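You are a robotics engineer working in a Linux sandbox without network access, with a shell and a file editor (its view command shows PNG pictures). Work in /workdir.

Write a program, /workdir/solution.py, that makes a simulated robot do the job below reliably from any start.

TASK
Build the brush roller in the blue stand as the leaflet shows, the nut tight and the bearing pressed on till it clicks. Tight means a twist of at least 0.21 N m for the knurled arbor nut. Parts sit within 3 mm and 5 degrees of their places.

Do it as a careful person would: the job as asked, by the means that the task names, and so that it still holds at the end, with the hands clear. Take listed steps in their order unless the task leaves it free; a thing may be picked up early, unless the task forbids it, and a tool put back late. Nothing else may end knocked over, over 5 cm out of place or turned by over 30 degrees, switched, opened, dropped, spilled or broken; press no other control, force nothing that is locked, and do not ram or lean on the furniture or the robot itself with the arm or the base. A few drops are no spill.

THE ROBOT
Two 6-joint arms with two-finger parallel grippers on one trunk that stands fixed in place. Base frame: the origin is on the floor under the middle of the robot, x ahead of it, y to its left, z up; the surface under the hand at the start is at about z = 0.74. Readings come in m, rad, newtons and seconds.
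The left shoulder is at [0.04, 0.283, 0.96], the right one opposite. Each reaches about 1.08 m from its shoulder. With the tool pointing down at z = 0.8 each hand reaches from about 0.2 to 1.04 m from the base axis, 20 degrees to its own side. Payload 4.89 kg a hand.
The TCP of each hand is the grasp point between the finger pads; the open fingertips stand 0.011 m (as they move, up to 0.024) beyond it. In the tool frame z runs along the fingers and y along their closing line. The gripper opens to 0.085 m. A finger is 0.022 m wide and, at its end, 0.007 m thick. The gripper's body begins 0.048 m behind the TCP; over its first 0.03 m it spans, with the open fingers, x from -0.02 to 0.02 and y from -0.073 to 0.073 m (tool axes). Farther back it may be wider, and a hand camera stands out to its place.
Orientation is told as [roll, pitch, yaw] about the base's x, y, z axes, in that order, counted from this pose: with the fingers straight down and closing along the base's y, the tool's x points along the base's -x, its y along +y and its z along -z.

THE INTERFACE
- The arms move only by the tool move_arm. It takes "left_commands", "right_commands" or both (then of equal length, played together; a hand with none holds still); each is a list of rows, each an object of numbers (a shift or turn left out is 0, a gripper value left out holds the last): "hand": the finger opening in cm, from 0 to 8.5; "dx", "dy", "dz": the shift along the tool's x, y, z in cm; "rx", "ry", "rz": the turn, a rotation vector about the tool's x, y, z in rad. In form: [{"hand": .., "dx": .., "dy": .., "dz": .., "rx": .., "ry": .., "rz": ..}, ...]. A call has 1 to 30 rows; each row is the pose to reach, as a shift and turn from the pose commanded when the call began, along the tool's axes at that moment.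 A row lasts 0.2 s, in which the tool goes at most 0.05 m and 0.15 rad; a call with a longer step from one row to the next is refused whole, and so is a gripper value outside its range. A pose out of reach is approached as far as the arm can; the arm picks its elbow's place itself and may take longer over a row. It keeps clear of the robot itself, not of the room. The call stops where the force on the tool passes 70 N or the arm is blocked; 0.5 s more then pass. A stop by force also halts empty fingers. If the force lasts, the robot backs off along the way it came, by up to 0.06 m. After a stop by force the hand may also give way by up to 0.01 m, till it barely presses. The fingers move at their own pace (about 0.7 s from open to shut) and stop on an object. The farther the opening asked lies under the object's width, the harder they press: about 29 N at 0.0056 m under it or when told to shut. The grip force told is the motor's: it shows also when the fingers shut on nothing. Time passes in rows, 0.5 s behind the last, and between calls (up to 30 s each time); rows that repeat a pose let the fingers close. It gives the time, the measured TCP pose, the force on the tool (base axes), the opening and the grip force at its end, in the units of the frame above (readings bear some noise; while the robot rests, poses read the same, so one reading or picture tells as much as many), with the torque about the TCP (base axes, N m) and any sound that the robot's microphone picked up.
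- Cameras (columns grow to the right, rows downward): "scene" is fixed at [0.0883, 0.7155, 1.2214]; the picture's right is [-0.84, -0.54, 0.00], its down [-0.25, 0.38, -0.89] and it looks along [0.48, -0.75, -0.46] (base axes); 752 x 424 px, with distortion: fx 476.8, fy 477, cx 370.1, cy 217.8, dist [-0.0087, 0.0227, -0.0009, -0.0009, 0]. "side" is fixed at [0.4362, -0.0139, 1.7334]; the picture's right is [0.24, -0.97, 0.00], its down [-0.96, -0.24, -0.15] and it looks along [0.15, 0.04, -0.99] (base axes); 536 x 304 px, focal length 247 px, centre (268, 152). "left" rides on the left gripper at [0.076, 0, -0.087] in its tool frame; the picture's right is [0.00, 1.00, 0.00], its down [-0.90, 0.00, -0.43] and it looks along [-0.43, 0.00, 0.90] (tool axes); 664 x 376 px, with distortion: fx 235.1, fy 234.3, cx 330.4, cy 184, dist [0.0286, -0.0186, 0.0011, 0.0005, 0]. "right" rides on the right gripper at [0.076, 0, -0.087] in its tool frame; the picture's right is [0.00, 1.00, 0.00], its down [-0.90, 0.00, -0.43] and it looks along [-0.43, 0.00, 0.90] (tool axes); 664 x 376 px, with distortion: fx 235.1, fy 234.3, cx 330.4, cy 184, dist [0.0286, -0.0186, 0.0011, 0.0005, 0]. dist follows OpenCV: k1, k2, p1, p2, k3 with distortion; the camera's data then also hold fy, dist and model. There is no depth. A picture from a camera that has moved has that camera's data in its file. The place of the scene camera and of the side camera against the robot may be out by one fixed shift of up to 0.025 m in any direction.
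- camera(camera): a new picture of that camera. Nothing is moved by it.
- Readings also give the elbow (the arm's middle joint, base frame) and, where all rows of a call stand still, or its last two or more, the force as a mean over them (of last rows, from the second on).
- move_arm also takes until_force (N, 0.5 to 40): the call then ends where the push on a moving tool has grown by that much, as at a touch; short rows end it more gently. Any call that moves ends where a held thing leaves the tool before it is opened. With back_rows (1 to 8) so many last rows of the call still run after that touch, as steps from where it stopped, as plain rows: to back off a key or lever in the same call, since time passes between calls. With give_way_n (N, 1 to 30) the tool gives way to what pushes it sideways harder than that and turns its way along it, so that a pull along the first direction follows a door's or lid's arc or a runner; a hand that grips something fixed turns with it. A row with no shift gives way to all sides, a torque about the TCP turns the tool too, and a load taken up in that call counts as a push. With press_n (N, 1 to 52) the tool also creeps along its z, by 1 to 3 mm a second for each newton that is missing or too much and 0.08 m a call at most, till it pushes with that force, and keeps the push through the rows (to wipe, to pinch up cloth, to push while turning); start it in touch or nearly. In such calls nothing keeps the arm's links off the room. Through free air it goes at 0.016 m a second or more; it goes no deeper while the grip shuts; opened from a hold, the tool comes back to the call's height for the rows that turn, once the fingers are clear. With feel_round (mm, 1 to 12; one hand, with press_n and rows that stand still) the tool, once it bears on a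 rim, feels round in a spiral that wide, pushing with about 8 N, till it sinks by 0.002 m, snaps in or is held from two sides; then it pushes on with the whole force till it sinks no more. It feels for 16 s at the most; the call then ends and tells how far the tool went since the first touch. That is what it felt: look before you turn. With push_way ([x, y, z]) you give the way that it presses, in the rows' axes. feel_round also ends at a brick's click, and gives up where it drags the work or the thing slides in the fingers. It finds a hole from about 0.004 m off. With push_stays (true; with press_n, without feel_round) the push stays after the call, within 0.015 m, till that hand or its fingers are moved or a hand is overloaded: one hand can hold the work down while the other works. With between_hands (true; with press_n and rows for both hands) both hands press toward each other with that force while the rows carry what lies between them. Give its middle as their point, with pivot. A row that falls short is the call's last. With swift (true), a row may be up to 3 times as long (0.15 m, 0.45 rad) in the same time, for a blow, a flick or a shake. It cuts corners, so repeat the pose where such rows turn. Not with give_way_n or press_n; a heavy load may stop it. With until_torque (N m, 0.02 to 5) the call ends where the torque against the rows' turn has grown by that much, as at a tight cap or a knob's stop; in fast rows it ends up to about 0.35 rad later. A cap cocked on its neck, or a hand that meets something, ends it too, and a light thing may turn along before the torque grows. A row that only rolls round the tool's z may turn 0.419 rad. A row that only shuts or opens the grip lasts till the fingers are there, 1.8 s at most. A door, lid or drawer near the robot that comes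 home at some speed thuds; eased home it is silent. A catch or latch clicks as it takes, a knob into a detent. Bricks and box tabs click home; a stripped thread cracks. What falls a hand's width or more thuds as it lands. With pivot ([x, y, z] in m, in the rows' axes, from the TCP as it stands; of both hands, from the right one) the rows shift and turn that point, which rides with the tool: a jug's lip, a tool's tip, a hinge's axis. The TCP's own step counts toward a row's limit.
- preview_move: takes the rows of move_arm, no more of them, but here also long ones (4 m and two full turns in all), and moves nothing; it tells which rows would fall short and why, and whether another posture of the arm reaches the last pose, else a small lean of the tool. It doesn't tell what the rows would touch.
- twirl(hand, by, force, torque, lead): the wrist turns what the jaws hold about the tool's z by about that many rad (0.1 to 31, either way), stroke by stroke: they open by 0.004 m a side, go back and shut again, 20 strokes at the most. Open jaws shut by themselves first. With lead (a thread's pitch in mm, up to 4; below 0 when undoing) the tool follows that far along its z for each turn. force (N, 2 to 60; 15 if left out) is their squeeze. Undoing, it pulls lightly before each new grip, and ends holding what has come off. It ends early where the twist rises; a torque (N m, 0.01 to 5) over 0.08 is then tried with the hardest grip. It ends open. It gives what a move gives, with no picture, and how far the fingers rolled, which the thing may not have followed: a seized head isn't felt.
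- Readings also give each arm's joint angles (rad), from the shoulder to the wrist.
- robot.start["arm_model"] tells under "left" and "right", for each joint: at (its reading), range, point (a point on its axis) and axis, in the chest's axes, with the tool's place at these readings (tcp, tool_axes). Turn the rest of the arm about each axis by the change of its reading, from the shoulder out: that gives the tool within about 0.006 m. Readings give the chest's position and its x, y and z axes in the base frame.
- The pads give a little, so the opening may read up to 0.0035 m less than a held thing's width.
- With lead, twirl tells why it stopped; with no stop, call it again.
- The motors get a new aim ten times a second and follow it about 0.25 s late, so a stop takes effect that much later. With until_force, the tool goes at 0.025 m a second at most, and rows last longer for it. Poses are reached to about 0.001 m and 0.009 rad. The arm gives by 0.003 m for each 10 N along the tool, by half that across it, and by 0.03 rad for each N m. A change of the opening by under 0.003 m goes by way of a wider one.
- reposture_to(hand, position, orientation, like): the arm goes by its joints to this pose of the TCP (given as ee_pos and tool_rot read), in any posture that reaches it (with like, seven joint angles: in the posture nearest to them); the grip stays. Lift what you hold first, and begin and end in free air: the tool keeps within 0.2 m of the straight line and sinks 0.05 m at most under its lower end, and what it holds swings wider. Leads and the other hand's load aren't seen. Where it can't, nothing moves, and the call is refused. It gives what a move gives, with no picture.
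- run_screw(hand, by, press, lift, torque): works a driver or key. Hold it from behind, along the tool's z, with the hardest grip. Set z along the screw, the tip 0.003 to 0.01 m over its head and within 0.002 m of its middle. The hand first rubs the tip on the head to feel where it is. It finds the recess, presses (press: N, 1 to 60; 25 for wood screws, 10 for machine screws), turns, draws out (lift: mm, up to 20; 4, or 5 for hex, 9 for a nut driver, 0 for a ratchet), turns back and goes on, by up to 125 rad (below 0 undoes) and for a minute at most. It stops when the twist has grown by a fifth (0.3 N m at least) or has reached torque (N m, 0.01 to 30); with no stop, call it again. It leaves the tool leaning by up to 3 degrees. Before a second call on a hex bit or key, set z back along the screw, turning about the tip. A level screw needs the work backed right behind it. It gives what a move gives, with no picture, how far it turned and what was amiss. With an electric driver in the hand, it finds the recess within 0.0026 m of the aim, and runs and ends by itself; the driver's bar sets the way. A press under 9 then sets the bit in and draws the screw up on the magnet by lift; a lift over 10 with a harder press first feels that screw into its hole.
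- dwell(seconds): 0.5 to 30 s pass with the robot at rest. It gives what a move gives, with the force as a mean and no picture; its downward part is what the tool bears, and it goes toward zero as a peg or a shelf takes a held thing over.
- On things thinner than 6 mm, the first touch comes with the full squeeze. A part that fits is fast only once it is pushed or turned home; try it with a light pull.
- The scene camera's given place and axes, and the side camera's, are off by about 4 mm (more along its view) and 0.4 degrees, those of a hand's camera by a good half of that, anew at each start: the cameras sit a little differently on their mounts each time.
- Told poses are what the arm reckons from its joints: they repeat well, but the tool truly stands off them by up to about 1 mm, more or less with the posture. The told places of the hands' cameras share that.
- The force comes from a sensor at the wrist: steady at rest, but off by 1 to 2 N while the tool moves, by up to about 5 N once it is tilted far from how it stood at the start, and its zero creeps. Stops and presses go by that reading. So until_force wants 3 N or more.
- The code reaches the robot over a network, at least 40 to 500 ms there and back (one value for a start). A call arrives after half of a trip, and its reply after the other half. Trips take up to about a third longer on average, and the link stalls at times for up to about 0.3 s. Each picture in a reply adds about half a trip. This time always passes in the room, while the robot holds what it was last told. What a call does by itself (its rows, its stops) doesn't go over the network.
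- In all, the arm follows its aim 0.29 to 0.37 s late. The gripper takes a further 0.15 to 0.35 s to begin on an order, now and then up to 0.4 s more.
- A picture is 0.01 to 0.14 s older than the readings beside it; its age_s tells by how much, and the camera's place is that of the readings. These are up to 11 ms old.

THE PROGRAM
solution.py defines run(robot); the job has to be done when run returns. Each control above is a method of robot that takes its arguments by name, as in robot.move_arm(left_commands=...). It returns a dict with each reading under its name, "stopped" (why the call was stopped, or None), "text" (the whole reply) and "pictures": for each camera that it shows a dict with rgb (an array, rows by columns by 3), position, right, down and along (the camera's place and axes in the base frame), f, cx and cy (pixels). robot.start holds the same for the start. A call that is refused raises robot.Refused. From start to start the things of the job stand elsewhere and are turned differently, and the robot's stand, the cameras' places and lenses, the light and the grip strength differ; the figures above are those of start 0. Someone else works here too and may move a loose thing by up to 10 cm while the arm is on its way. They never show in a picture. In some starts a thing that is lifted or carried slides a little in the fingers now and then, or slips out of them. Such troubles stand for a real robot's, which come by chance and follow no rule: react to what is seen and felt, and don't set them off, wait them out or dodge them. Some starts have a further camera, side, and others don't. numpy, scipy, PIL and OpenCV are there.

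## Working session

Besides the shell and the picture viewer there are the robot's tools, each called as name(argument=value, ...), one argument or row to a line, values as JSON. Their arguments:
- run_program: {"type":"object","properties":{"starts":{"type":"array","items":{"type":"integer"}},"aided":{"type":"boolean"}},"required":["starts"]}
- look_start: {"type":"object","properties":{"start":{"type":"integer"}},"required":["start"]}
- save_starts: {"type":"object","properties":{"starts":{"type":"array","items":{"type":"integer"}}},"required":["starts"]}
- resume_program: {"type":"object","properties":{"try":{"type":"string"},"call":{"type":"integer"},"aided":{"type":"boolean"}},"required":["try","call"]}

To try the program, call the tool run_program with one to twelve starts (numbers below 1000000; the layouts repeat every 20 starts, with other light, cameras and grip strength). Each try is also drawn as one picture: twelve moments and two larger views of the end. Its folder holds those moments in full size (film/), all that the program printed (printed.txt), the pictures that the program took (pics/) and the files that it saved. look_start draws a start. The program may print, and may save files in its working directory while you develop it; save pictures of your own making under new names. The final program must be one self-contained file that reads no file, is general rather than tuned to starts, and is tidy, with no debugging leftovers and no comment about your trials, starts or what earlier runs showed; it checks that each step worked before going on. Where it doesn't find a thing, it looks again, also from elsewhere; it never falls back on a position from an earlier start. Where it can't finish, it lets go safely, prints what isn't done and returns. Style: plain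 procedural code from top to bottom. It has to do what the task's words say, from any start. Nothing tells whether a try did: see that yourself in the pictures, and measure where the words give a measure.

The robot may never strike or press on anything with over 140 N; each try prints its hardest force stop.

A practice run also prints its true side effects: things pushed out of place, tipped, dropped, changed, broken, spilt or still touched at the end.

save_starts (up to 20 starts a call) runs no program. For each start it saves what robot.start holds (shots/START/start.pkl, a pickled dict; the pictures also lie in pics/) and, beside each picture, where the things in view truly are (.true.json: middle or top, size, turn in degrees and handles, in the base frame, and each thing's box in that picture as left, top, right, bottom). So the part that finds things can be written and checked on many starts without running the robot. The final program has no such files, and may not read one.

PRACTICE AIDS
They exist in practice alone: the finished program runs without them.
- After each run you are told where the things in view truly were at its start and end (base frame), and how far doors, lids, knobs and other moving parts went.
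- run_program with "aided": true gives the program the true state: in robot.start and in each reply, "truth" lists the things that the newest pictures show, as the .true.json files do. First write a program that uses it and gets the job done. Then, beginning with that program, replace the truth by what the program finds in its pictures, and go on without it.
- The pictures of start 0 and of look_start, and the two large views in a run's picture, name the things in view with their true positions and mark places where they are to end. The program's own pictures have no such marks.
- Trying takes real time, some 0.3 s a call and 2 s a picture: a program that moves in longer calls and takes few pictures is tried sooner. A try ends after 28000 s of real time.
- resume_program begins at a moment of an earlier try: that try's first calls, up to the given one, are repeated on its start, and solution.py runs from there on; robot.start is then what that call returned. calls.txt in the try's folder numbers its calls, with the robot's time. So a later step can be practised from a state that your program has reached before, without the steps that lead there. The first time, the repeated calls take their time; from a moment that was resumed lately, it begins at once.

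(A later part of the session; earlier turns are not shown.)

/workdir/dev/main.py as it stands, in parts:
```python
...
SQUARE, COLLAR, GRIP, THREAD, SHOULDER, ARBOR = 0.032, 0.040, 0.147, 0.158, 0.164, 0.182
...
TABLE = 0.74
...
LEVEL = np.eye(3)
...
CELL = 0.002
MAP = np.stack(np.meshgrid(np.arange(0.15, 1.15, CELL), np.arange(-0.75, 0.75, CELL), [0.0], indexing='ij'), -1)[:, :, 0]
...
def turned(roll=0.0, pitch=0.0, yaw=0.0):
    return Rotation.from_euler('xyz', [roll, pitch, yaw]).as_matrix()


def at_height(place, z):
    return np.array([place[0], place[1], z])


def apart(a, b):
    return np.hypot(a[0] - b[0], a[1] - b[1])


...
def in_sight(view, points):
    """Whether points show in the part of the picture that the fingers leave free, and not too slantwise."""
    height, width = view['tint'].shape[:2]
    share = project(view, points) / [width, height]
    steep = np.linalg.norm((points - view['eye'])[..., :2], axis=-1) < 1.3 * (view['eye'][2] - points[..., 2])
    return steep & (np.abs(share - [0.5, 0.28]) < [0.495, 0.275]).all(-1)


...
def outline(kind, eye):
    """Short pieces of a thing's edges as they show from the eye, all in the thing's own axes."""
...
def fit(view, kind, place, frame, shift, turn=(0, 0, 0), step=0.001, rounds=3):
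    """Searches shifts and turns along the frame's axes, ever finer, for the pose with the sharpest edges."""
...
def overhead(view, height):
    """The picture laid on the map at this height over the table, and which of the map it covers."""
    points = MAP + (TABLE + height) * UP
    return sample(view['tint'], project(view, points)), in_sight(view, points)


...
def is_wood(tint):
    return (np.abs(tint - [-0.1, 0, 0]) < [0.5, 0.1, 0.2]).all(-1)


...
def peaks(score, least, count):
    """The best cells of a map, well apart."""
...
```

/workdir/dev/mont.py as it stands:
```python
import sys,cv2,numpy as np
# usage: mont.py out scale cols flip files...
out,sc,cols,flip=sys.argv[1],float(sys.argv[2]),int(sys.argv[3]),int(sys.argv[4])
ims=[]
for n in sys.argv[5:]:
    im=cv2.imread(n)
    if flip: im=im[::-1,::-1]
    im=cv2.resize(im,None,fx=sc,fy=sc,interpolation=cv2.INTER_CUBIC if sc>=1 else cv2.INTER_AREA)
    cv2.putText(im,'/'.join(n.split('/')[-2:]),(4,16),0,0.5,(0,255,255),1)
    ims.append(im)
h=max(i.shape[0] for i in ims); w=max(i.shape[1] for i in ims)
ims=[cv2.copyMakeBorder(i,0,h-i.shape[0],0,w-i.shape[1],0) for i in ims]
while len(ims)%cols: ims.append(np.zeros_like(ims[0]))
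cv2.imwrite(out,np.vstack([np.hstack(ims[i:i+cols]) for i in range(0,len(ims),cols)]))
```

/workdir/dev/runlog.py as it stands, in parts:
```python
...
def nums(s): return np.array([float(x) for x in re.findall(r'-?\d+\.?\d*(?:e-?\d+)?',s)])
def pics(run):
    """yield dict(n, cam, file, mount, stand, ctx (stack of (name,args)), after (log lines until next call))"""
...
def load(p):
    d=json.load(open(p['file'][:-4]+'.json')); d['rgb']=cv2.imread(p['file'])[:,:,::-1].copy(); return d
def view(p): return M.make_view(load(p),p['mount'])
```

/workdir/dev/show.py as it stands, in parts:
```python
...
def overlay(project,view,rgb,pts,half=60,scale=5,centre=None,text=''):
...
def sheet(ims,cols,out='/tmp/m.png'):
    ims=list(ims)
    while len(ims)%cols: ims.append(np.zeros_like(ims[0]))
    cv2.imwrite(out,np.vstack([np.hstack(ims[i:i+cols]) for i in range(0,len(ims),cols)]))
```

run_program(
  starts=[60,61,62,63,64,65,66,67,68,69,70,71],
  aided=true,
)

```text
start 60: the program ran to its end; ended at 98 s after 66 calls; force stops 0; side effects: none; picture: runs/016_start60/film.png
truly, at the start (base frame, m): arbor middle [0.67, 0.21, 0.839], turned -78.0 degrees; arbor flange middle [0.587, 0.321, 0.745], turned 175.0 degrees; steel wheel brush middle [0.459, -0.085, 0.75], turned -46.0 degrees; spacer ring middle [0.551, 0.213, 0.745], turned 32.0 degrees; brass wheel brush middle [0.736, 0.058, 0.75], turned 14.0 degrees; spacer ring middle [0.657, 0.39, 0.745], turned 173.0 degrees; nylon wheel brush middle [0.614, -0.145, 0.75], turned 33.0 degrees; arbor flange middle [0.488, 0.407, 0.745], turned -37.0 degrees; knurled arbor nut middle [0.566, -0.219, 0.747], turned -105.0 degrees; ball bearing middle [0.689, -0.024, 0.745], turned -164.0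 degrees; leaflet middle [0.958, 0.1, 0.873], turned -86.0 degrees
truly, at the end (base frame, m): arbor middle [0.665, 0.124, 0.831], turned -84.0 degrees; arbor flange middle [0.587, 0.321, 0.745], turned 175.0 degrees; steel wheel brush middle [0.459, -0.085, 0.75], turned -46.0 degrees; spacer ring middle [0.551, 0.213, 0.745], turned 32.0 degrees; brass wheel brush middle [0.736, 0.058, 0.75], turned 14.0 degrees; spacer ring middle [0.657, 0.39, 0.745], turned 173.0 degrees; nylon wheel brush middle [0.614, -0.145, 0.75], turned 33.0 degrees; arbor flange middle [0.488, 0.407, 0.745], turned -37.0 degrees; knurled arbor nut middle [0.566, -0.219, 0.747], turned -105.0 degrees; ball bearing middle [0.689, -0.024, 0.745], turned -164.0 degrees; leaflet middle [0.958, 0.1, 0.873], turned -86.0 degrees
sim time 97.3

start 61: the program ran to its end; ended at 107 s after 66 calls; force stops 0; side effects: none; picture: runs/016_start61/film.png
truly, at the start (base frame, m): arbor middle [0.72, 0.26, 0.839], turned -78.0 degrees; arbor flange middle [0.743, 0.405, 0.745], turned -168.0 degrees; steel wheel brush middle [0.799, 0.131, 0.75], turned -57.0 degrees; spacer ring middle [0.586, 0.242, 0.745], turned -49.0 degrees; brass wheel brush middle [0.537, -0.182, 0.75], turned 35.0 degrees; spacer ring middle [0.759, 0.207, 0.745], turned 90.0 degrees; nylon wheel brush middle [0.717, -0.243, 0.75], turned 152.0 degrees; arbor flange middle [0.491, 0.193, 0.745], turned -28.0 degrees; knurled arbor nut middle [0.688, -0.082, 0.747], turned 77.0 degrees; ball bearing middle [0.617, 0.011, 0.745], turned 93.0 degrees
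truly, at the end (base frame, m): arbor middle [0.73, 0.041, 0.751], turned 97.0 degrees; arbor flange middle [0.743, 0.405, 0.745], turned -168.0 degrees; steel wheel brush middle [0.799, 0.131, 0.75], turned -57.0 degrees; spacer ring middle [0.586, 0.242, 0.745], turned -49.0 degrees; brass wheel brush middle [0.537, -0.182, 0.75], turned 35.0 degrees; spacer ring middle [0.759, 0.207, 0.745], turned 90.0 degrees; nylon wheel brush middle [0.717, -0.243, 0.75], turned 152.0 degrees; arbor flange middle [0.491, 0.193, 0.745], turned -28.0 degrees; knurled arbor nut middle [0.688, -0.082, 0.747], turned 77.0 degrees; ball bearing middle [0.617, 0.011, 0.745], turned 93.0 degrees; leaflet middle [0.999, 0.061, 0.873], turned -84.0 degrees
sim time 106.2

start 62: the program ran to its end; ended at 116 s after 66 calls; force stops 0; side effects: none; picture: runs/016_start62/film.png
truly, at the start (base frame, m): arbor middle [0.72, 0.26, 0.839], turned -78.0 degrees; arbor flange middle [0.751, 0.037, 0.745], turned -100.0 degrees; steel wheel brush middle [0.733, -0.201, 0.75], turned 20.0 degrees; spacer ring middle [0.82, 0.498, 0.745], turned -85.0 degrees; brass wheel brush middle [0.589, -0.031, 0.75], turned 21.0 degrees; spacer ring middle [0.811, 0.178, 0.745], turned -129.0 degrees; nylon wheel brush middle [0.625, -0.251, 0.75], turned 110.0 degrees; arbor flange middle [0.501, 0.018, 0.745], turned -65.0 degrees; knurled arbor nut middle [0.763, -0.107, 0.747], turned -54.0 degrees; ball bearing middle [0.52, -0.125, 0.745], turned -136.0 degrees
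truly, at the end (base frame, m): arbor middle [0.715, 0.192, 0.831], turned -83.0 degrees; arbor flange middle [0.751, 0.037, 0.745], turned -100.0 degrees; steel wheel brush middle [0.733, -0.201, 0.75], turned 20.0 degrees; spacer ring middle [0.82, 0.498, 0.745], turned -85.0 degrees; brass wheel brush middle [0.589, -0.031, 0.75], turned 21.0 degrees; spacer ring middle [0.811, 0.178, 0.745], turned -129.0 degrees; nylon wheel brush middle [0.625, -0.251, 0.75], turned 110.0 degrees; arbor flange middle [0.501, 0.018, 0.745], turned -65.0 degrees; knurled arbor nut middle [0.763, -0.107, 0.747], turned -54.0 degrees; ball bearing middle [0.52, -0.125, 0.745], turned -136.0 degrees; leaflet middle [0.995, 0.033, 0.873], turned -82.0 degrees
sim time 115.0

start 63: the program ran to its end; ended at 99 s after 66 calls; force stops 0; side effects: none; picture: runs/016_start63/film.png
truly, at the start (base frame, m): arbor middle [0.67, 0.21, 0.839], turned -78.0 degrees; arbor flange middle [0.451, 0.173, 0.745], turned 88.0 degrees; steel wheel brush middle [0.646, -0.219, 0.75], turned 69.0 degrees; spacer ring middle [0.559, 0.253, 0.745], turned 158.0 degrees; brass wheel brush middle [0.57, -0.116, 0.75], turned 49.0 degrees; spacer ring middle [0.847, 0.23, 0.745], turned -86.0 degrees; nylon wheel brush middle [0.531, 0.14, 0.75], turned -103.0 degrees; arbor flange middle [0.576, 0.484, 0.745], turned 55.0 degrees; knurled arbor nut middle [0.777, -0.086, 0.747], turned -66.0 degrees; ball bearing middle [0.679, -0.087, 0.745], turned 21.0 degrees; leaflet middle [0.936, -0.034, 0.873], turned -84.0 degrees
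truly, at the end (base frame, m): arbor middle [0.662, 0.108, 0.831], turned -79.0 degrees; arbor flange middle [0.451, 0.173, 0.745], turned 88.0 degrees; steel wheel brush middle [0.646, -0.219, 0.75], turned 69.0 degrees; spacer ring middle [0.559, 0.253, 0.745], turned 158.0 degrees; brass wheel brush middle [0.57, -0.116, 0.75], turned 49.0 degrees; spacer ring middle [0.847, 0.23, 0.745], turned -86.0 degrees; nylon wheel brush middle [0.531, 0.14, 0.75], turned -103.0 degrees; arbor flange middle [0.576, 0.484, 0.745], turned 55.0 degrees; knurled arbor nut middle [0.777, -0.086, 0.747], turned -66.0 degrees; ball bearing middle [0.679, -0.087, 0.745], turned 21.0 degrees; leaflet middle [0.936, -0.034, 0.873], turned -84.0 degrees
sim time 99.2

start 64: the program ran to its end; ended at 99 s after 66 calls; force stops 0; side effects: none; picture: runs/016_start64/film.png
truly, at the start (base frame, m): arbor middle [0.72, 0.16, 0.839], turned -78.0 degrees; arbor flange middle [0.78, -0.051, 0.745], turned 32.0 degrees; steel wheel brush middle [0.658, -0.093, 0.75], turned -68.0 degrees; spacer ring middle [0.698, 0.316, 0.745], turned 164.0 degrees; brass wheel brush middle [0.528, -0.037, 0.75], turned -59.0 degrees; spacer ring middle [0.655, 0.391, 0.745], turned -105.0 degrees; nylon wheel brush middle [0.725, -0.35, 0.75], turned 140.0 degrees; arbor flange middle [0.82, 0.109, 0.745], turned -73.0 degrees; knurled arbor nut middle [0.729, -0.202, 0.747], turned -171.0 degrees; ball bearing middle [0.489, -0.239, 0.745], turned -101.0 degrees
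truly, at the end (base frame, m): arbor middle [0.672, 0.09, 0.751], turned 63.0 degrees; arbor flange middle [0.78, -0.051, 0.745], turned 32.0 degrees; steel wheel brush middle [0.658, -0.093, 0.75], turned -68.0 degrees; spacer ring middle [0.698, 0.316, 0.745], turned 164.0 degrees; brass wheel brush middle [0.528, -0.037, 0.75], turned -59.0 degrees; spacer ring middle [0.655, 0.391, 0.745], turned -105.0 degrees; nylon wheel brush middle [0.725, -0.35, 0.75], turned 140.0 degrees; arbor flange middle [0.82, 0.109, 0.745], turned -73.0 degrees; knurled arbor nut middle [0.729, -0.202, 0.747], turned -171.0 degrees; ball bearing middle [0.489, -0.239, 0.745], turned -101.0 degrees; leaflet middle [1.007, -0.026, 0.873], turned -101.0 degrees
sim time 98.8

start 65: the program ran to its end; ended at 97 s after 66 calls; force stops 0; side effects: none; picture: runs/016_start65/film.png
truly, at the start (base frame, m): arbor middle [0.77, 0.21, 0.839], turned -78.0 degrees; arbor flange middle [0.838, 0.035, 0.745], turned 74.0 degrees; steel wheel brush middle [0.871, -0.06, 0.75], turned 133.0 degrees; spacer ring middle [0.86, 0.12, 0.745], turned -121.0 degrees; brass wheel brush middle [0.797, -0.329, 0.75], turned -32.0 degrees; spacer ring middle [0.547, 0.107, 0.745], turned -53.0 degrees; nylon wheel brush middle [0.625, -0.155, 0.75], turned -54.0 degrees; arbor flange middle [0.786, 0.328, 0.745], turned -48.0 degrees; knurled arbor nut middle [0.695, -0.077, 0.747], turned -118.0 degrees; ball bearing middle [0.787, -0.188, 0.745], turned -55.0 degrees
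truly, at the end (base frame, m): arbor middle [0.766, 0.145, 0.831], turned -79.0 degrees; arbor flange middle [0.838, 0.035, 0.745], turned 74.0 degrees; steel wheel brush middle [0.871, -0.06, 0.75], turned 133.0 degrees; spacer ring middle [0.86, 0.12, 0.745], turned -121.0 degrees; brass wheel brush middle [0.797, -0.329, 0.75], turned -32.0 degrees; spacer ring middle [0.547, 0.107, 0.745], turned -53.0 degrees; nylon wheel brush middle [0.625, -0.155, 0.75], turned -54.0 degrees; arbor flange middle [0.786, 0.328, 0.745], turned -48.0 degrees; knurled arbor nut middle [0.695, -0.077, 0.747], turned -118.0 degrees; ball bearing middle [0.787, -0.188, 0.745], turned -55.0 degrees; leaflet middle [1.053, -0.04, 0.873], turned -85.0 degrees
sim time 97.2

start 66: the program ran to its end; ended at 96 s after 67 calls; force stops 0; side effects: none; picture: runs/016_start66/film.png
truly, at the start (base frame, m): arbor middle [0.67, 0.26, 0.839], turned -78.0 degrees; arbor flange middle [0.503, -0.024, 0.745], turned -121.0 degrees; steel wheel brush middle [0.442, -0.322, 0.75], turned 100.0 degrees; spacer ring middle [0.696, 0.178, 0.745], turned -85.0 degrees; brass wheel brush middle [0.754, 0.095, 0.75], turned 126.0 degrees; spacer ring middle [0.744, 0.301, 0.745], turned 82.0 degrees; nylon wheel brush middle [0.509, -0.148, 0.75], turned -148.0 degrees; arbor flange middle [0.568, 0.398, 0.745], turned 88.0 degrees; knurled arbor nut middle [0.81, -0.315, 0.747], turned -94.0 degrees; ball bearing middle [0.691, -0.093, 0.745], turned 50.0 degrees; leaflet middle [0.931, 0.079, 0.873], turned -89.0 degrees
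truly, at the end (base frame, m): arbor middle [0.75, 0.163, 0.755], turned -93.0 degrees; arbor flange middle [0.503, -0.024, 0.745], turned -121.0 degrees; steel wheel brush middle [0.442, -0.322, 0.75], turned 100.0 degrees; spacer ring middle [0.699, 0.182, 0.745], turned -82.0 degrees; brass wheel brush middle [0.742, 0.083, 0.75], turned 135.0 degrees; spacer ring middle [0.744, 0.301, 0.745], turned 82.0 degrees; nylon wheel brush middle [0.509, -0.148, 0.75], turned -148.0 degrees; arbor flange middle [0.568, 0.398, 0.745], turned 88.0 degrees; knurled arbor nut middle [0.81, -0.315, 0.747], turned -94.0 degrees; ball bearing middle [0.691, -0.093, 0.745], turned 50.0 degrees; leaflet middle [0.934, 0.079, 0.873], turned -89.0 degrees
sim time 95.6

start 67: the program ran to its end; ended at 100 s after 67 calls; force stops 0; side effects: none; picture: runs/016_start67/film.png
truly, at the start (base frame, m): arbor middle [0.72, 0.26, 0.839], turned -78.0 degrees; arbor flange middle [0.61, 0.384, 0.745], turned 100.0 degrees; steel wheel brush middle [0.728, 0.092, 0.75], turned 52.0 degrees; spacer ring middle [0.73, 0.434, 0.745], turned -63.0 degrees; brass wheel brush middle [0.822, 0.005, 0.75], turned 18.0 degrees; spacer ring middle [0.823, 0.292, 0.745], turned 35.0 degrees; nylon wheel brush middle [0.592, -0.069, 0.75], turned -70.0 degrees; arbor flange middle [0.826, 0.206, 0.745], turned 119.0 degrees; knurled arbor nut middle [0.69, -0.143, 0.747], turned 53.0 degrees; ball bearing middle [0.663, -0.285, 0.745], turned 27.0 degrees
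truly, at the end (base frame, m): arbor middle [0.816, 0.183, 0.751], turned 48.0 degrees; arbor flange middle [0.61, 0.384, 0.745], turned 100.0 degrees; steel wheel brush middle [0.728, 0.092, 0.75], turned 52.0 degrees; spacer ring middle [0.73, 0.434, 0.745], turned -63.0 degrees; brass wheel brush middle [0.822, 0.005, 0.75], turned 18.0 degrees; spacer ring middle [0.823, 0.292, 0.745], turned 35.0 degrees; nylon wheel brush middle [0.592, -0.069, 0.75], turned -70.0 degrees; arbor flange middle [0.828, 0.209, 0.745], turned 119.0 degrees; knurled arbor nut middle [0.69, -0.143, 0.747], turned 53.0 degrees; ball bearing middle [0.663, -0.285, 0.745], turned 27.0 degrees; leaflet middle [1.016, 0.004, 0.873], turned -82.0 degrees
sim time 99.4

start 68: the program ran to its end; ended at 103 s after 66 calls; force stops 0; side effects: none; picture: runs/016_start68/film.png
truly, at the start (base frame, m): arbor middle [0.67, 0.21, 0.839], turned -78.0 degrees; arbor flange middle [0.728, -0.026, 0.745], turned -40.0 degrees; steel wheel brush middle [0.477, -0.034, 0.75], turned 136.0 degrees; spacer ring middle [0.645, 0.421, 0.745], turned 30.0 degrees; brass wheel brush middle [0.642, -0.182, 0.75], turned -22.0 degrees; spacer ring middle [0.806, 0.061, 0.745], turned 55.0 degrees; nylon wheel brush middle [0.397, -0.177, 0.75], turned -94.0 degrees; arbor flange middle [0.519, 0.258, 0.745], turned 51.0 degrees; knurled arbor nut middle [0.727, -0.194, 0.747], turned -63.0 degrees; ball bearing middle [0.621, -0.088, 0.745], turned -69.0 degrees; leaflet middle [0.976, 0.084, 0.873], turned -97.0 degrees; supply carton middle [1.025, -0.46, 0.79], turned -94.0 degrees
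truly, at the end (base frame, m): arbor middle [0.663, 0.132, 0.831], turned -79.0 degrees; arbor flange middle [0.728, -0.026, 0.745], turned -40.0 degrees; steel wheel brush middle [0.477, -0.034, 0.75], turned 136.0 degrees; spacer ring middle [0.645, 0.421, 0.745], turned 30.0 degrees; brass wheel brush middle [0.642, -0.182, 0.75], turned -22.0 degrees; spacer ring middle [0.806, 0.061, 0.745], turned 55.0 degrees; nylon wheel brush middle [0.397, -0.177, 0.75], turned -94.0 degrees; arbor flange middle [0.519, 0.258, 0.745], turned 51.0 degrees; knurled arbor nut middle [0.727, -0.194, 0.747], turned -63.0 degrees; ball bearing middle [0.621, -0.088, 0.745], turned -69.0 degrees; leaflet middle [0.976, 0.084, 0.873], turned -97.0 degrees
sim time 102.4

start 69: the program ran to its end; ended at 108 s after 67 calls; force stops 0; side effects: none; picture: runs/016_start69/film.png
truly, at the start (base frame, m): arbor middle [0.72, 0.21, 0.839], turned -78.0 degrees; arbor flange middle [0.627, 0.292, 0.745], turned 161.0 degrees; steel wheel brush middle [0.54, -0.266, 0.75], turned 65.0 degrees; spacer ring middle [0.818, 0.056, 0.745], turned -158.0 degrees; brass wheel brush middle [0.498, 0.09, 0.75], turned 120.0 degrees; spacer ring middle [0.584, 0.226, 0.745], turned 75.0 degrees; nylon wheel brush middle [0.793, -0.113, 0.75], turned -86.0 degrees; arbor flange middle [0.866, 0.338, 0.745], turned 128.0 degrees; knurled arbor nut middle [0.647, -0.178, 0.747], turned 124.0 degrees; ball bearing middle [0.726, -0.034, 0.745], turned -156.0 degrees
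truly, at the end (base frame, m): arbor middle [0.685, -0.032, 0.751], turned 118.0 degrees; arbor flange middle [0.627, 0.292, 0.745], turned 161.0 degrees; steel wheel brush middle [0.54, -0.266, 0.75], turned 65.0 degrees; spacer ring middle [0.818, 0.056, 0.745], turned -158.0 degrees; brass wheel brush middle [0.498, 0.09, 0.75], turned 120.0 degrees; spacer ring middle [0.584, 0.226, 0.745], turned 75.0 degrees; nylon wheel brush middle [0.797, -0.117, 0.75], turned -87.0 degrees; arbor flange middle [0.866, 0.338, 0.745], turned 128.0 degrees; knurled arbor nut middle [0.647, -0.178, 0.747], turned 124.0 degrees; ball bearing middle [0.767, -0.082, 0.745], turned -136.0 degrees; leaflet middle [0.995, 0.048, 0.873], turned -93.0 degrees
sim time 107.5

start 70: the program ran to its end; ended at 100 s after 66 calls; force stops 0; side effects: none; picture: runs/016_start70/film.png
truly, at the start (base frame, m): arbor middle [0.72, 0.11, 0.839], turned -78.0 degrees; arbor flange middle [0.536, 0.104, 0.745], turned 42.0 degrees; steel wheel brush middle [0.783, -0.197, 0.75], turned -136.0 degrees; spacer ring middle [0.75, 0.258, 0.745], turned 159.0 degrees; brass wheel brush middle [0.612, -0.184, 0.75], turned 96.0 degrees; spacer ring middle [0.522, 0.01, 0.745], turned 135.0 degrees; nylon wheel brush middle [0.565, -0.278, 0.75], turned -6.0 degrees; arbor flange middle [0.762, -0.027, 0.745], turned -159.0 degrees; knurled arbor nut middle [0.649, -0.262, 0.747], turned -92.0 degrees; ball bearing middle [0.703, -0.37, 0.745], turned 19.0 degrees
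truly, at the end (base frame, m): arbor middle [0.71, -0.029, 0.831], turned -84.0 degrees; arbor flange middle [0.536, 0.104, 0.745], turned 42.0 degrees; steel wheel brush middle [0.783, -0.197, 0.75], turned -136.0 degrees; spacer ring middle [0.75, 0.258, 0.745], turned 159.0 degrees; brass wheel brush middle [0.612, -0.184, 0.75], turned 96.0 degrees; spacer ring middle [0.522, 0.01, 0.745], turned 135.0 degrees; nylon wheel brush middle [0.565, -0.278, 0.75], turned -6.0 degrees; arbor flange middle [0.762, -0.027, 0.745], turned -159.0 degrees; knurled arbor nut middle [0.649, -0.262, 0.747], turned -92.0 degrees; ball bearing middle [0.703, -0.37, 0.745], turned 19.0 degrees; leaflet middle [1.006, -0.068, 0.873], turned -76.0 degrees
sim time 99.8

start 71: the program ran to its end; ended at 94 s after 66 calls; force stops 0; side effects: none; picture: runs/016_start71/film.png
truly, at the start (base frame, m): arbor middle [0.67, 0.16, 0.839], turned -78.0 degrees; arbor flange middle [0.704, -0.033, 0.745], turned -84.0 degrees; steel wheel brush middle [0.41, -0.038, 0.75], turned 46.0 degrees; spacer ring middle [0.556, 0.124, 0.745], turned 99.0 degrees; brass wheel brush middle [0.507, -0.039, 0.75], turned 117.0 degrees; spacer ring middle [0.481, 0.129, 0.745], turned -107.0 degrees; nylon wheel brush middle [0.558, -0.362, 0.75], turned 109.0 degrees; arbor flange middle [0.714, 0.062, 0.745], turned 58.0 degrees; knurled arbor nut middle [0.653, -0.177, 0.747], turned -53.0 degrees; ball bearing middle [0.505, -0.239, 0.745], turned 123.0 degrees; leaflet middle [0.894, 0.013, 0.873], turned -87.0 degrees
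truly, at the end (base frame, m): arbor middle [0.664, 0.0, 0.758], turned -22.0 degrees; arbor flange middle [0.704, -0.033, 0.745], turned -84.0 degrees; steel wheel brush middle [0.41, -0.038, 0.75], turned 46.0 degrees; spacer ring middle [0.556, 0.124, 0.745], turned 99.0 degrees; brass wheel brush middle [0.507, -0.039, 0.75], turned 117.0 degrees; spacer ring middle [0.481, 0.129, 0.745], turned -107.0 degrees; nylon wheel brush middle [0.558, -0.362, 0.75], turned 109.0 degrees; arbor flange middle [0.717, 0.061, 0.745], turned 58.0 degrees; knurled arbor nut middle [0.653, -0.177, 0.747], turned -53.0 degrees; ball bearing middle [0.505, -0.239, 0.745], turned 123.0 degrees; leaflet middle [0.894, 0.013, 0.873], turned -87.0 degrees
sim time 94.0
```

```bash
cd /workdir; for r in runs/016_*; do echo $r $(grep DROP $r/log.txt | cut -c8-) $(grep "TRUTH arbor \[" $r/log.txt | tail -1 | cut -c8-); done; python3 dev/mont.py /tmp/m.png 1 3 0 $(for s in 60 61 62 63 64 65 66 67 68 69 70 71; do ls runs/016_start$s/pics/*left.png | tail -4 | head -1; done)
```

```text
runs/016_start60 DROP share 0.573869674746098 speed 0.012 TRUTH arbor [0.665, 0.124, 0.831] yaw -84.0 tilt 0 [0.74, 0.922]
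runs/016_start61 DROP share 0.7178839350563263 speed 0.035 TRUTH arbor [0.73, 0.041, 0.751] yaw 97.0 tilt 93 [0.732, 0.77]
runs/016_start62 DROP share 0.4899912587744008 speed 0.012 TRUTH arbor [0.715, 0.192, 0.831] yaw -83.0 tilt 0 [0.74, 0.922]
runs/016_start63 DROP share 0.725018140542073 speed 0.025 TRUTH arbor [0.662, 0.108, 0.831] yaw -79.0 tilt 0 [0.74, 0.922]
runs/016_start64 DROP share 0.09667490362277036 speed 0.035 TRUTH arbor [0.672, 0.09, 0.751] yaw 63.0 tilt 93 [0.728, 0.775]
runs/016_start65 DROP share 0.4984841792585622 speed 0.012 TRUTH arbor [0.766, 0.145, 0.831] yaw -79.0 tilt 0 [0.74, 0.922]
runs/016_start66 DROP share 0.4854626265356766 speed 0.035 DROP over the stand 0.5405933750298666 TRUTH arbor [0.75, 0.163, 0.755] yaw -93.0 tilt 96 [0.728, 0.783]
runs/016_start67 DROP share 0.9028065064684979 speed 0.025 DROP over the stand 0.3701015388939486 TRUTH arbor [0.816, 0.183, 0.751] yaw 48.0 tilt 93 [0.73, 0.773]
runs/016_start68 DROP share 0.5264283944932392 speed 0.012 TRUTH arbor [0.663, 0.132, 0.831] yaw -79.0 tilt 0 [0.74, 0.922]
runs/016_start69 DROP share 0.472285731340907 speed 0.012 DROP over the stand 0.691414926049744 TRUTH arbor [0.685, -0.032, 0.751] yaw 118.0 tilt 93 [0.729, 0.773]
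runs/016_start70 DROP share 0.9773544719649007 speed 0.025 TRUTH arbor [0.71, -0.029, 0.831] yaw -84.0 tilt 0 [0.74, 0.922]
runs/016_start71 DROP share 0.5965629028564198 speed 0.035 TRUTH arbor [0.664, 0.0, 0.758] yaw -22.0 tilt 86 [0.735, 0.78]
```

View /tmp/m.png

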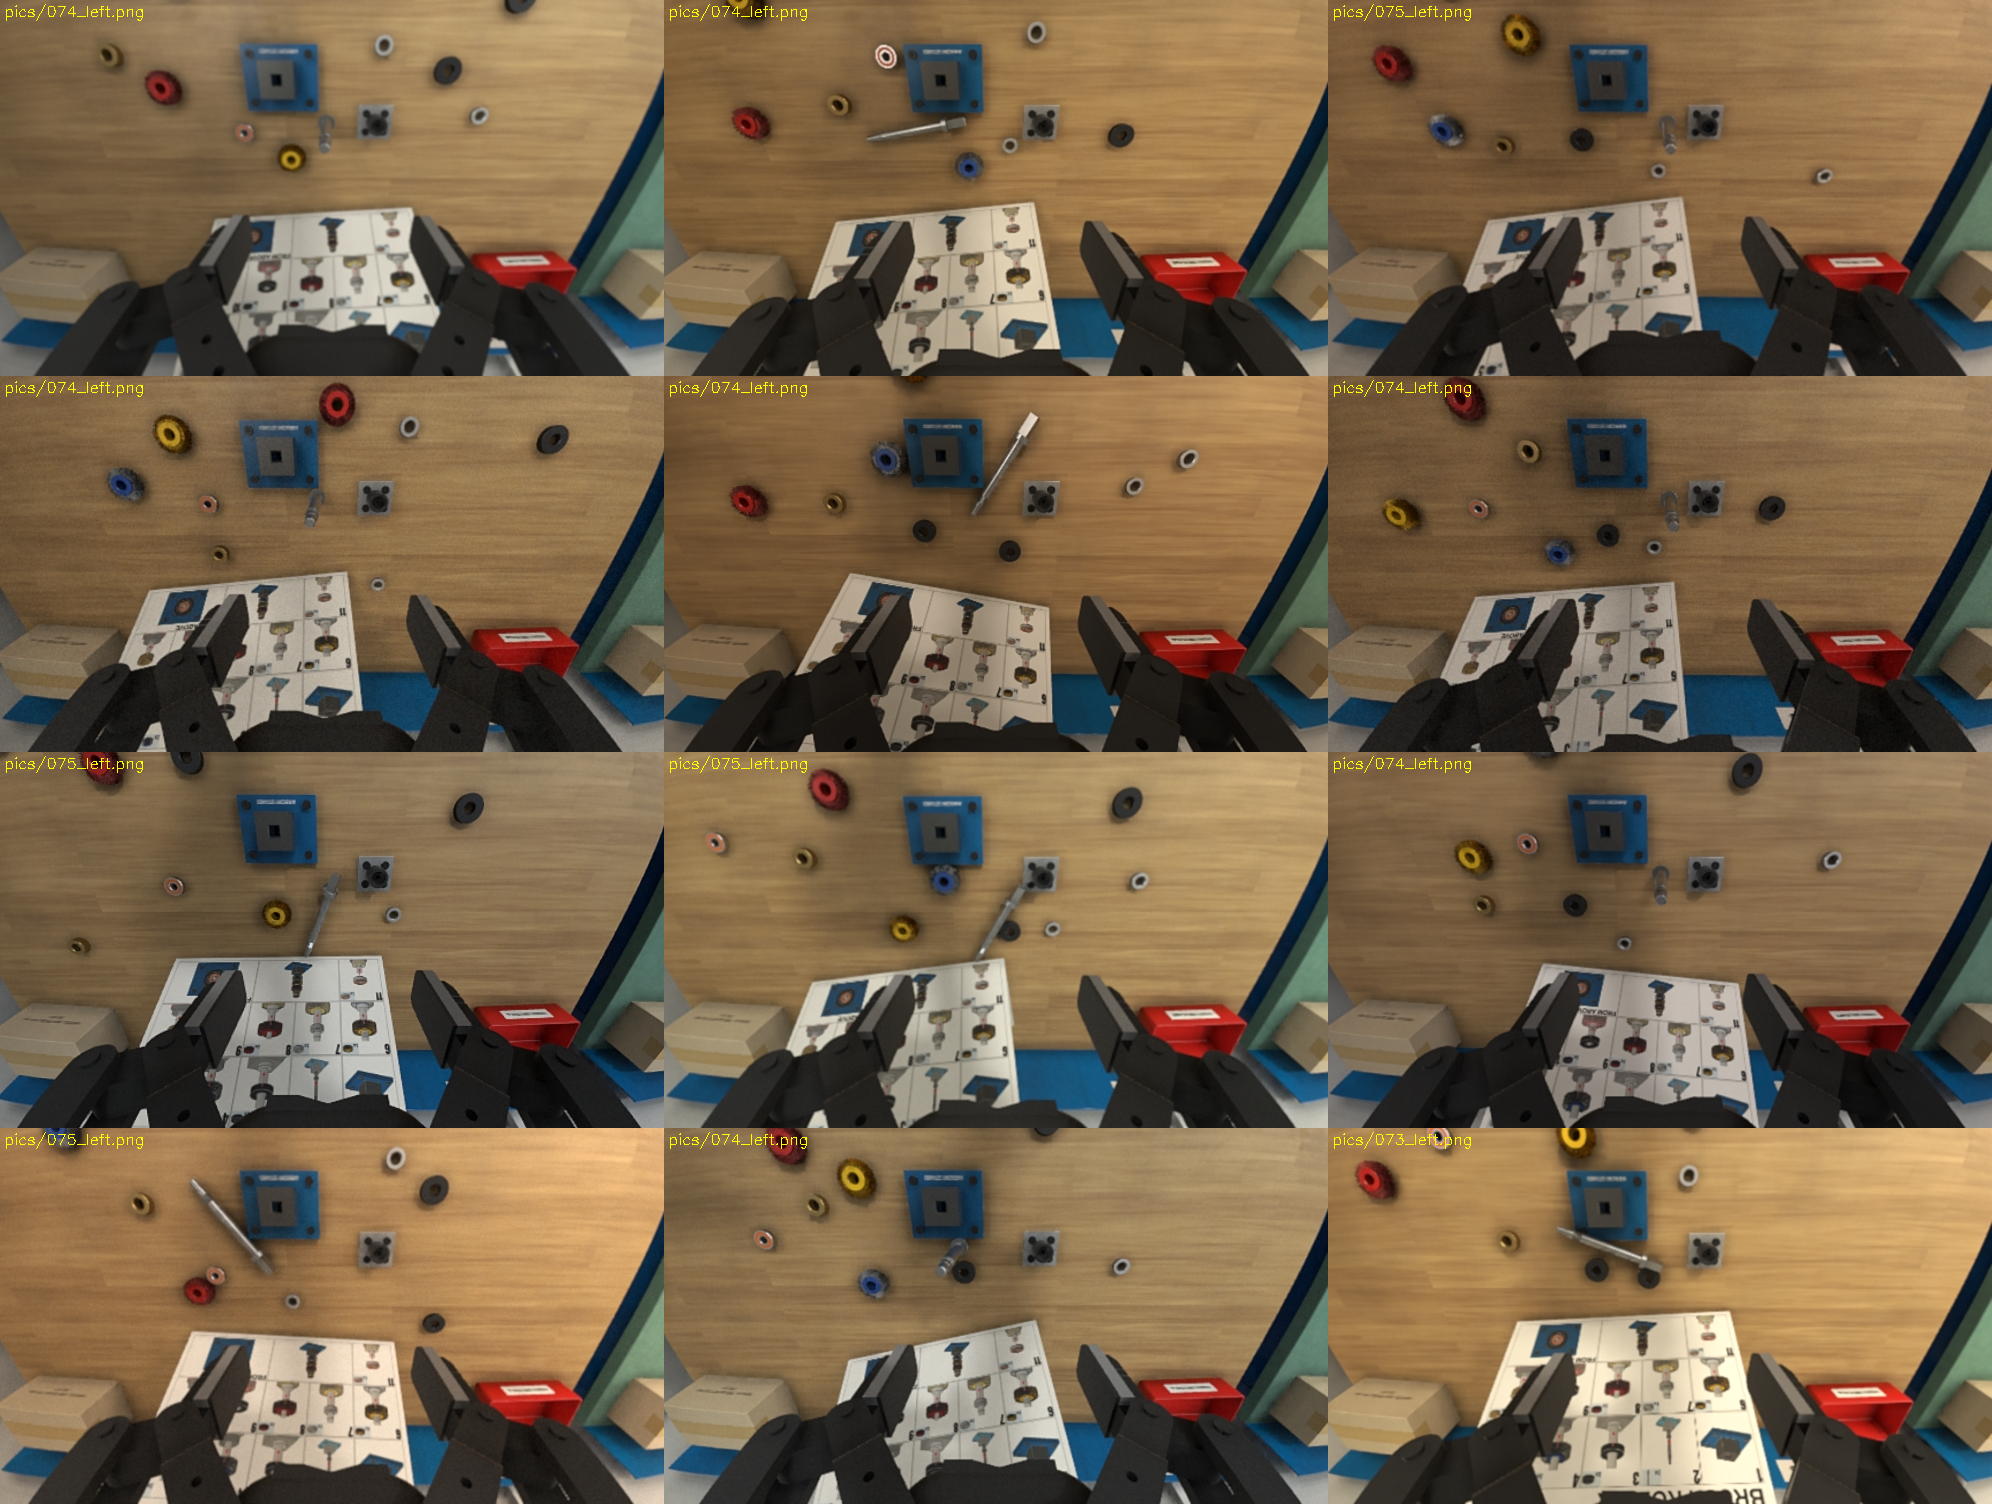

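```bash
cd /workdir && cat > dev/t_arbor.py <<'EOF'
import sys,time; sys.path.insert(0,'/workdir/dev')
from runlog import *; from show import *
from main import *
np.set_printoptions(precision=1,suppress=True,linewidth=200)
def standing(view, around, z):
    out=[]
    for dx in np.arange(-0.12,0.121,0.03):
        for dy in np.arange(-0.15,0.151,0.03):
            p=at_height(around+[dx,dy,0],z)
            if in_sight(view,p): out.append(fit(view,'arbor',p,LEVEL,(0.015,0.015,0),step=0.0015,rounds=2))
    return sorted(out,key=lambda f:-f[2])
def lying(view):
    tint,seen=overhead(view,0.011)
    other=(~is_wood(tint)|~seen).astype(np.float32)
    grid=np.stack(np.meshgrid(*[np.arange(-45,46)*CELL]*2,indexing='ij'),-1)
    yaws,scores=np.arange(0,np.pi,0.06),[]
    for yaw in yaws:
        along,across=np.abs(grid@turned(yaw=yaw)[:2,:2]).transpose(2,0,1)
        bar,flank=(along<0.088)&(across<0.005),(along<0.088)&(np.abs(across-0.019)<0.005)
        scores.append(cv2.filter2D(other,-1,(bar/bar.sum()-flank/flank.sum()).astype(np.float32)))
    out=[]
    for cell in peaks(np.max(scores,0),0.35,3):
        for yaw in yaws[np.argmax(scores,0)[cell]]+np.array([0,np.pi]):
            frame=turned(pitch=np.pi/2+0.055,yaw=yaw)
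            foot=at_height(MAP[cell],TABLE+0.011)-ARBOR/2*frame[:,2]
            out.append((*fit(view,'arbor',foot,frame,(0,0.012,0.03),(0.1,0,0),0.002),np.max(scores,0)[cell]))
    return sorted(out,key=lambda f:-f[2])
ims=[]
for s in range(60,72):
    run=f'016_start{s}'; P=[p for p in pics(run) if p['cam']=='left']
    T=nums([l for l in open(f'runs/{run}/log.txt') if 'TRUTH arbor [' in l][-1].split('TRUTH')[1])
    for p in (P[-4],P[-1]):
        v=view(p); t=time.time()
        S=standing(v,p['stand']+[0.04,0.08,0],TABLE); L=lying(v)
        far=[f for f in S if apart(f[0],S[0][0])>0.02]
        c=lambda f:(f[0]+f[1][:,2]*ARBOR/2-T[:3])*1000
        print(s,'tilt',T[4],'stand',c(S[0]),'%.2f next %.2f'%(S[0][2],far[0][2]),'| lie',*[f'{c(f)} {f[2]:.2f} ({f[3]:.2f})' for f in L[:3]],'%.1fs'%(time.time()-t))
        f=max([S[0]]+L[:1],key=lambda f:f[2])
        if p is P[-1]: ims.append(overlay(project,v,load(p)['rgb'],f[0]+outline('arbor',f[1].T@(v['eye']-f[0]))@f[1].T,half=80,scale=3,text=str(s)))
sheet(ims,4)
EOF
python3 dev/t_arbor.py
```

```text
60 tilt 0.0 stand [-98.2  57.3   0. ] 3.28 next 3.27 | lie [-25.2  -6.  -80. ] 2.99 (0.57) [-24.4 -10.8 -81.4] 2.96 (0.52) [-43.6  -5.9 -79. ] 2.76 (0.57) 3.0s
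60 tilt 0.0 stand [1.3 0.8 0. ] 3.17 next 2.94 | lie [-39.3 -16.5 -78.5] 2.82 (0.60) [-26.6  -4.8 -80.7] 2.78 (0.60) [-16.6 -13.  -78.3] 2.49 (0.54) 2.9s
61 tilt 93.0 stand [-108.2   36.7   80. ] 3.64 next 3.64 | lie [ 3.9 -0.3 -0.1] 4.13 (0.87) [ 4.1 -0.4 -1.6] 4.11 (0.79) [-19.   30.5  -0.7] 4.09 (0.69) 2.9s
61 tilt 93.0 stand [95.8 32.7 80. ] 3.15 next 3.01 | lie [0.5 0.8 0.1] 3.48 (0.85) [2.5 1.2 1.6] 3.46 (0.78) [ 10.5 -35.4  -0.9] 3.23 (0.69) 2.9s
62 tilt 0.0 stand [ 25.6 -11.5   0. ] 3.21 next 3.18 | lie [-163.   369.9  -81. ] 1.27 (0.50) [-167.1  383.4  -78.2] 1.25 (0.50) [-175.2 -412.9  -80.1] 1.08 (0.50) 3.1s
62 tilt 0.0 stand [ 111.6 -143.     0. ] 3.26 next 3.19 | lie [-135.   347.3  -78.3] 1.19 (0.50) [-137.1  330.1  -80.7] 1.14 (0.50) [-125.1  228.1  -79.6] 1.09 (0.50) 2.9s
63 tilt 0.0 stand [-109.2   29.7    0. ] 4.16 next 3.51 | lie [-35.9  14.6 -80.9] 3.07 (0.63) [-52.3  -5.6 -78.3] 3.07 (0.63) [-22.9  -5.8 -81.5] 3.00 (0.57) 3.0s
63 tilt 0.0 stand [107.8 -67.8   0. ] 3.25 next 3.15 | lie [-22.7  -5.2 -79. ] 2.93 (0.58) [-22.6  -5.3 -80.5] 2.92 (0.72) [-39.9  -4.7 -80. ] 2.91 (0.58) 2.6s
64 tilt 93.0 stand [-53.6  21.8  80. ] 4.44 next 3.93 | lie [ 0.6  5.2 -1.3] 4.95 (0.79) [0.1 3.8 0.1] 4.91 (0.90) [0.1 3.7 1.6] 4.89 (0.76) 2.7s
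64 tilt 93.0 stand [-43.1  14.3  80. ] 3.50 next 3.04 | lie [ 0.7  3.7 -1.2] 4.98 (0.79) [0.8 3.5 1.6] 4.90 (0.75) [1.7 5.  0.2] 4.88 (0.89) 2.6s
65 tilt 0.0 stand [  87.5 -176.7    0. ] 3.13 next 3.08 | lie [-162.7 -398.5  -81.8] 2.04 (0.50) [-165.   396.6  -79.1] 1.25 (0.50) [-163.4  366.3  -81.6] 1.22 (0.50) 2.6s
65 tilt 0.0 stand [0.  1.3 0. ] 3.13 next 2.93 | lie [-137.3  310.6  -80.3] 1.20 (0.50) [-129.1  295.1  -80.8] 1.18 (0.50) [-126.3  294.3  -80.6] 1.18 (0.50) 2.6s
66 tilt 96.0 stand [ 18.4 -23.3  76. ] 3.79 next 3.42 | lie [-17.2   9.6  -4.2] 3.89 (0.86) [-18.1   9.7  -2.8] 3.86 (0.97) [31.9 -9.1 -4.3] 3.81 (0.84) 2.8s
66 tilt 96.0 stand [ 26.9 -19.8  76. ] 3.27 next 3.04 | lie [-24.    8.4  -4.2] 3.47 (0.85) [15.3 -3.9 -5.1] 3.45 (0.99) [14.8 -4.  -3.7] 3.44 (0.88) 2.3s
67 tilt 93.0 stand [  9.9 -17.5  80. ] 3.77 next 3.41 | lie [-16.9  10.3  -1. ] 4.41 (0.76) [-17.6  10.4   0.4] 4.38 (0.84) [-17.1   9.7   1.8] 4.30 (0.79) 2.7s
67 tilt 93.0 stand [-50.6  12.5  80. ] 3.54 next 3.20 | lie [ 29.1 -14.4   1. ] 4.03 (0.80) [-37.9  22.2  -1.7] 3.92 (0.82) [-37.8  21.8  -0.4] 3.91 (0.74) 2.3s
68 tilt 0.0 stand [1.4 0.3 0. ] 3.13 next 3.12 | lie [-157.4  398.4  -78.6] 1.21 (0.50) [-157.  -365.2  -78.3] 1.14 (0.50) [-163. -439.  -79.] 1.14 (0.50) 2.8s
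68 tilt 0.0 stand [0.4 0.8 0. ] 3.26 next 3.00 | lie [-130.8  324.4  -78.7] 1.16 (0.50) [-133.5  323.4  -81.2] 1.12 (0.50) [-124.2 -270.   -78.3] 1.02 (0.50) 2.6s
69 tilt 93.0 stand [-77.8 220.8  80. ] 3.70 next 3.47 | lie [8.3 4.7 0.6] 4.43 (0.85) [ 2.3 -0.9 -1.3] 4.42 (0.73) [2.1 0.3 1.6] 4.37 (0.71) 2.6s
69 tilt 93.0 stand [122.7  85.3  80. ] 3.73 next 3.44 | lie [ 8.6  5.1 -1.1] 4.54 (0.76) [8.3 5.3 0.3] 4.54 (0.88) [2.  0.7 1.3] 4.41 (0.75) 2.8s
70 tilt 0.0 stand [-2.3  2.   0. ] 3.78 next 3.20 | lie [-155.6  460.2  -79.3] 1.44 (0.50) [-157.3  438.3  -79.5] 1.27 (0.50) [-149.3  341.7  -81.4] 1.20 (0.50) 2.6s
70 tilt 0.0 stand [-0.3 -0.5  0. ] 3.33 next 3.21 | lie [-129.   329.1  -79.5] 1.15 (0.50) [-128.6  331.5  -80.6] 1.11 (0.50) [-127.9  307.9  -81.6] 1.08 (0.50) 2.5s
71 tilt 86.0 stand [-95.4 106.9  73. ] 4.52 next 3.77 | lie [141.  -18.4  -5.4] 4.74 (0.51) [ 5.4  8.7 -6. ] 4.43 (0.58) [ 1.5 -0.7 -5.2] 4.28 (0.51) 2.7s
71 tilt 86.0 stand [108.1 149.9  73. ] 4.19 next 3.85 | lie [ 4.5  7.7 -6.2] 5.10 (0.56) [ -3.7 -14.4  -6.5] 4.49 (0.56) [-124.1  256.1   -5.8] 1.22 (0.50) 2.6s
```

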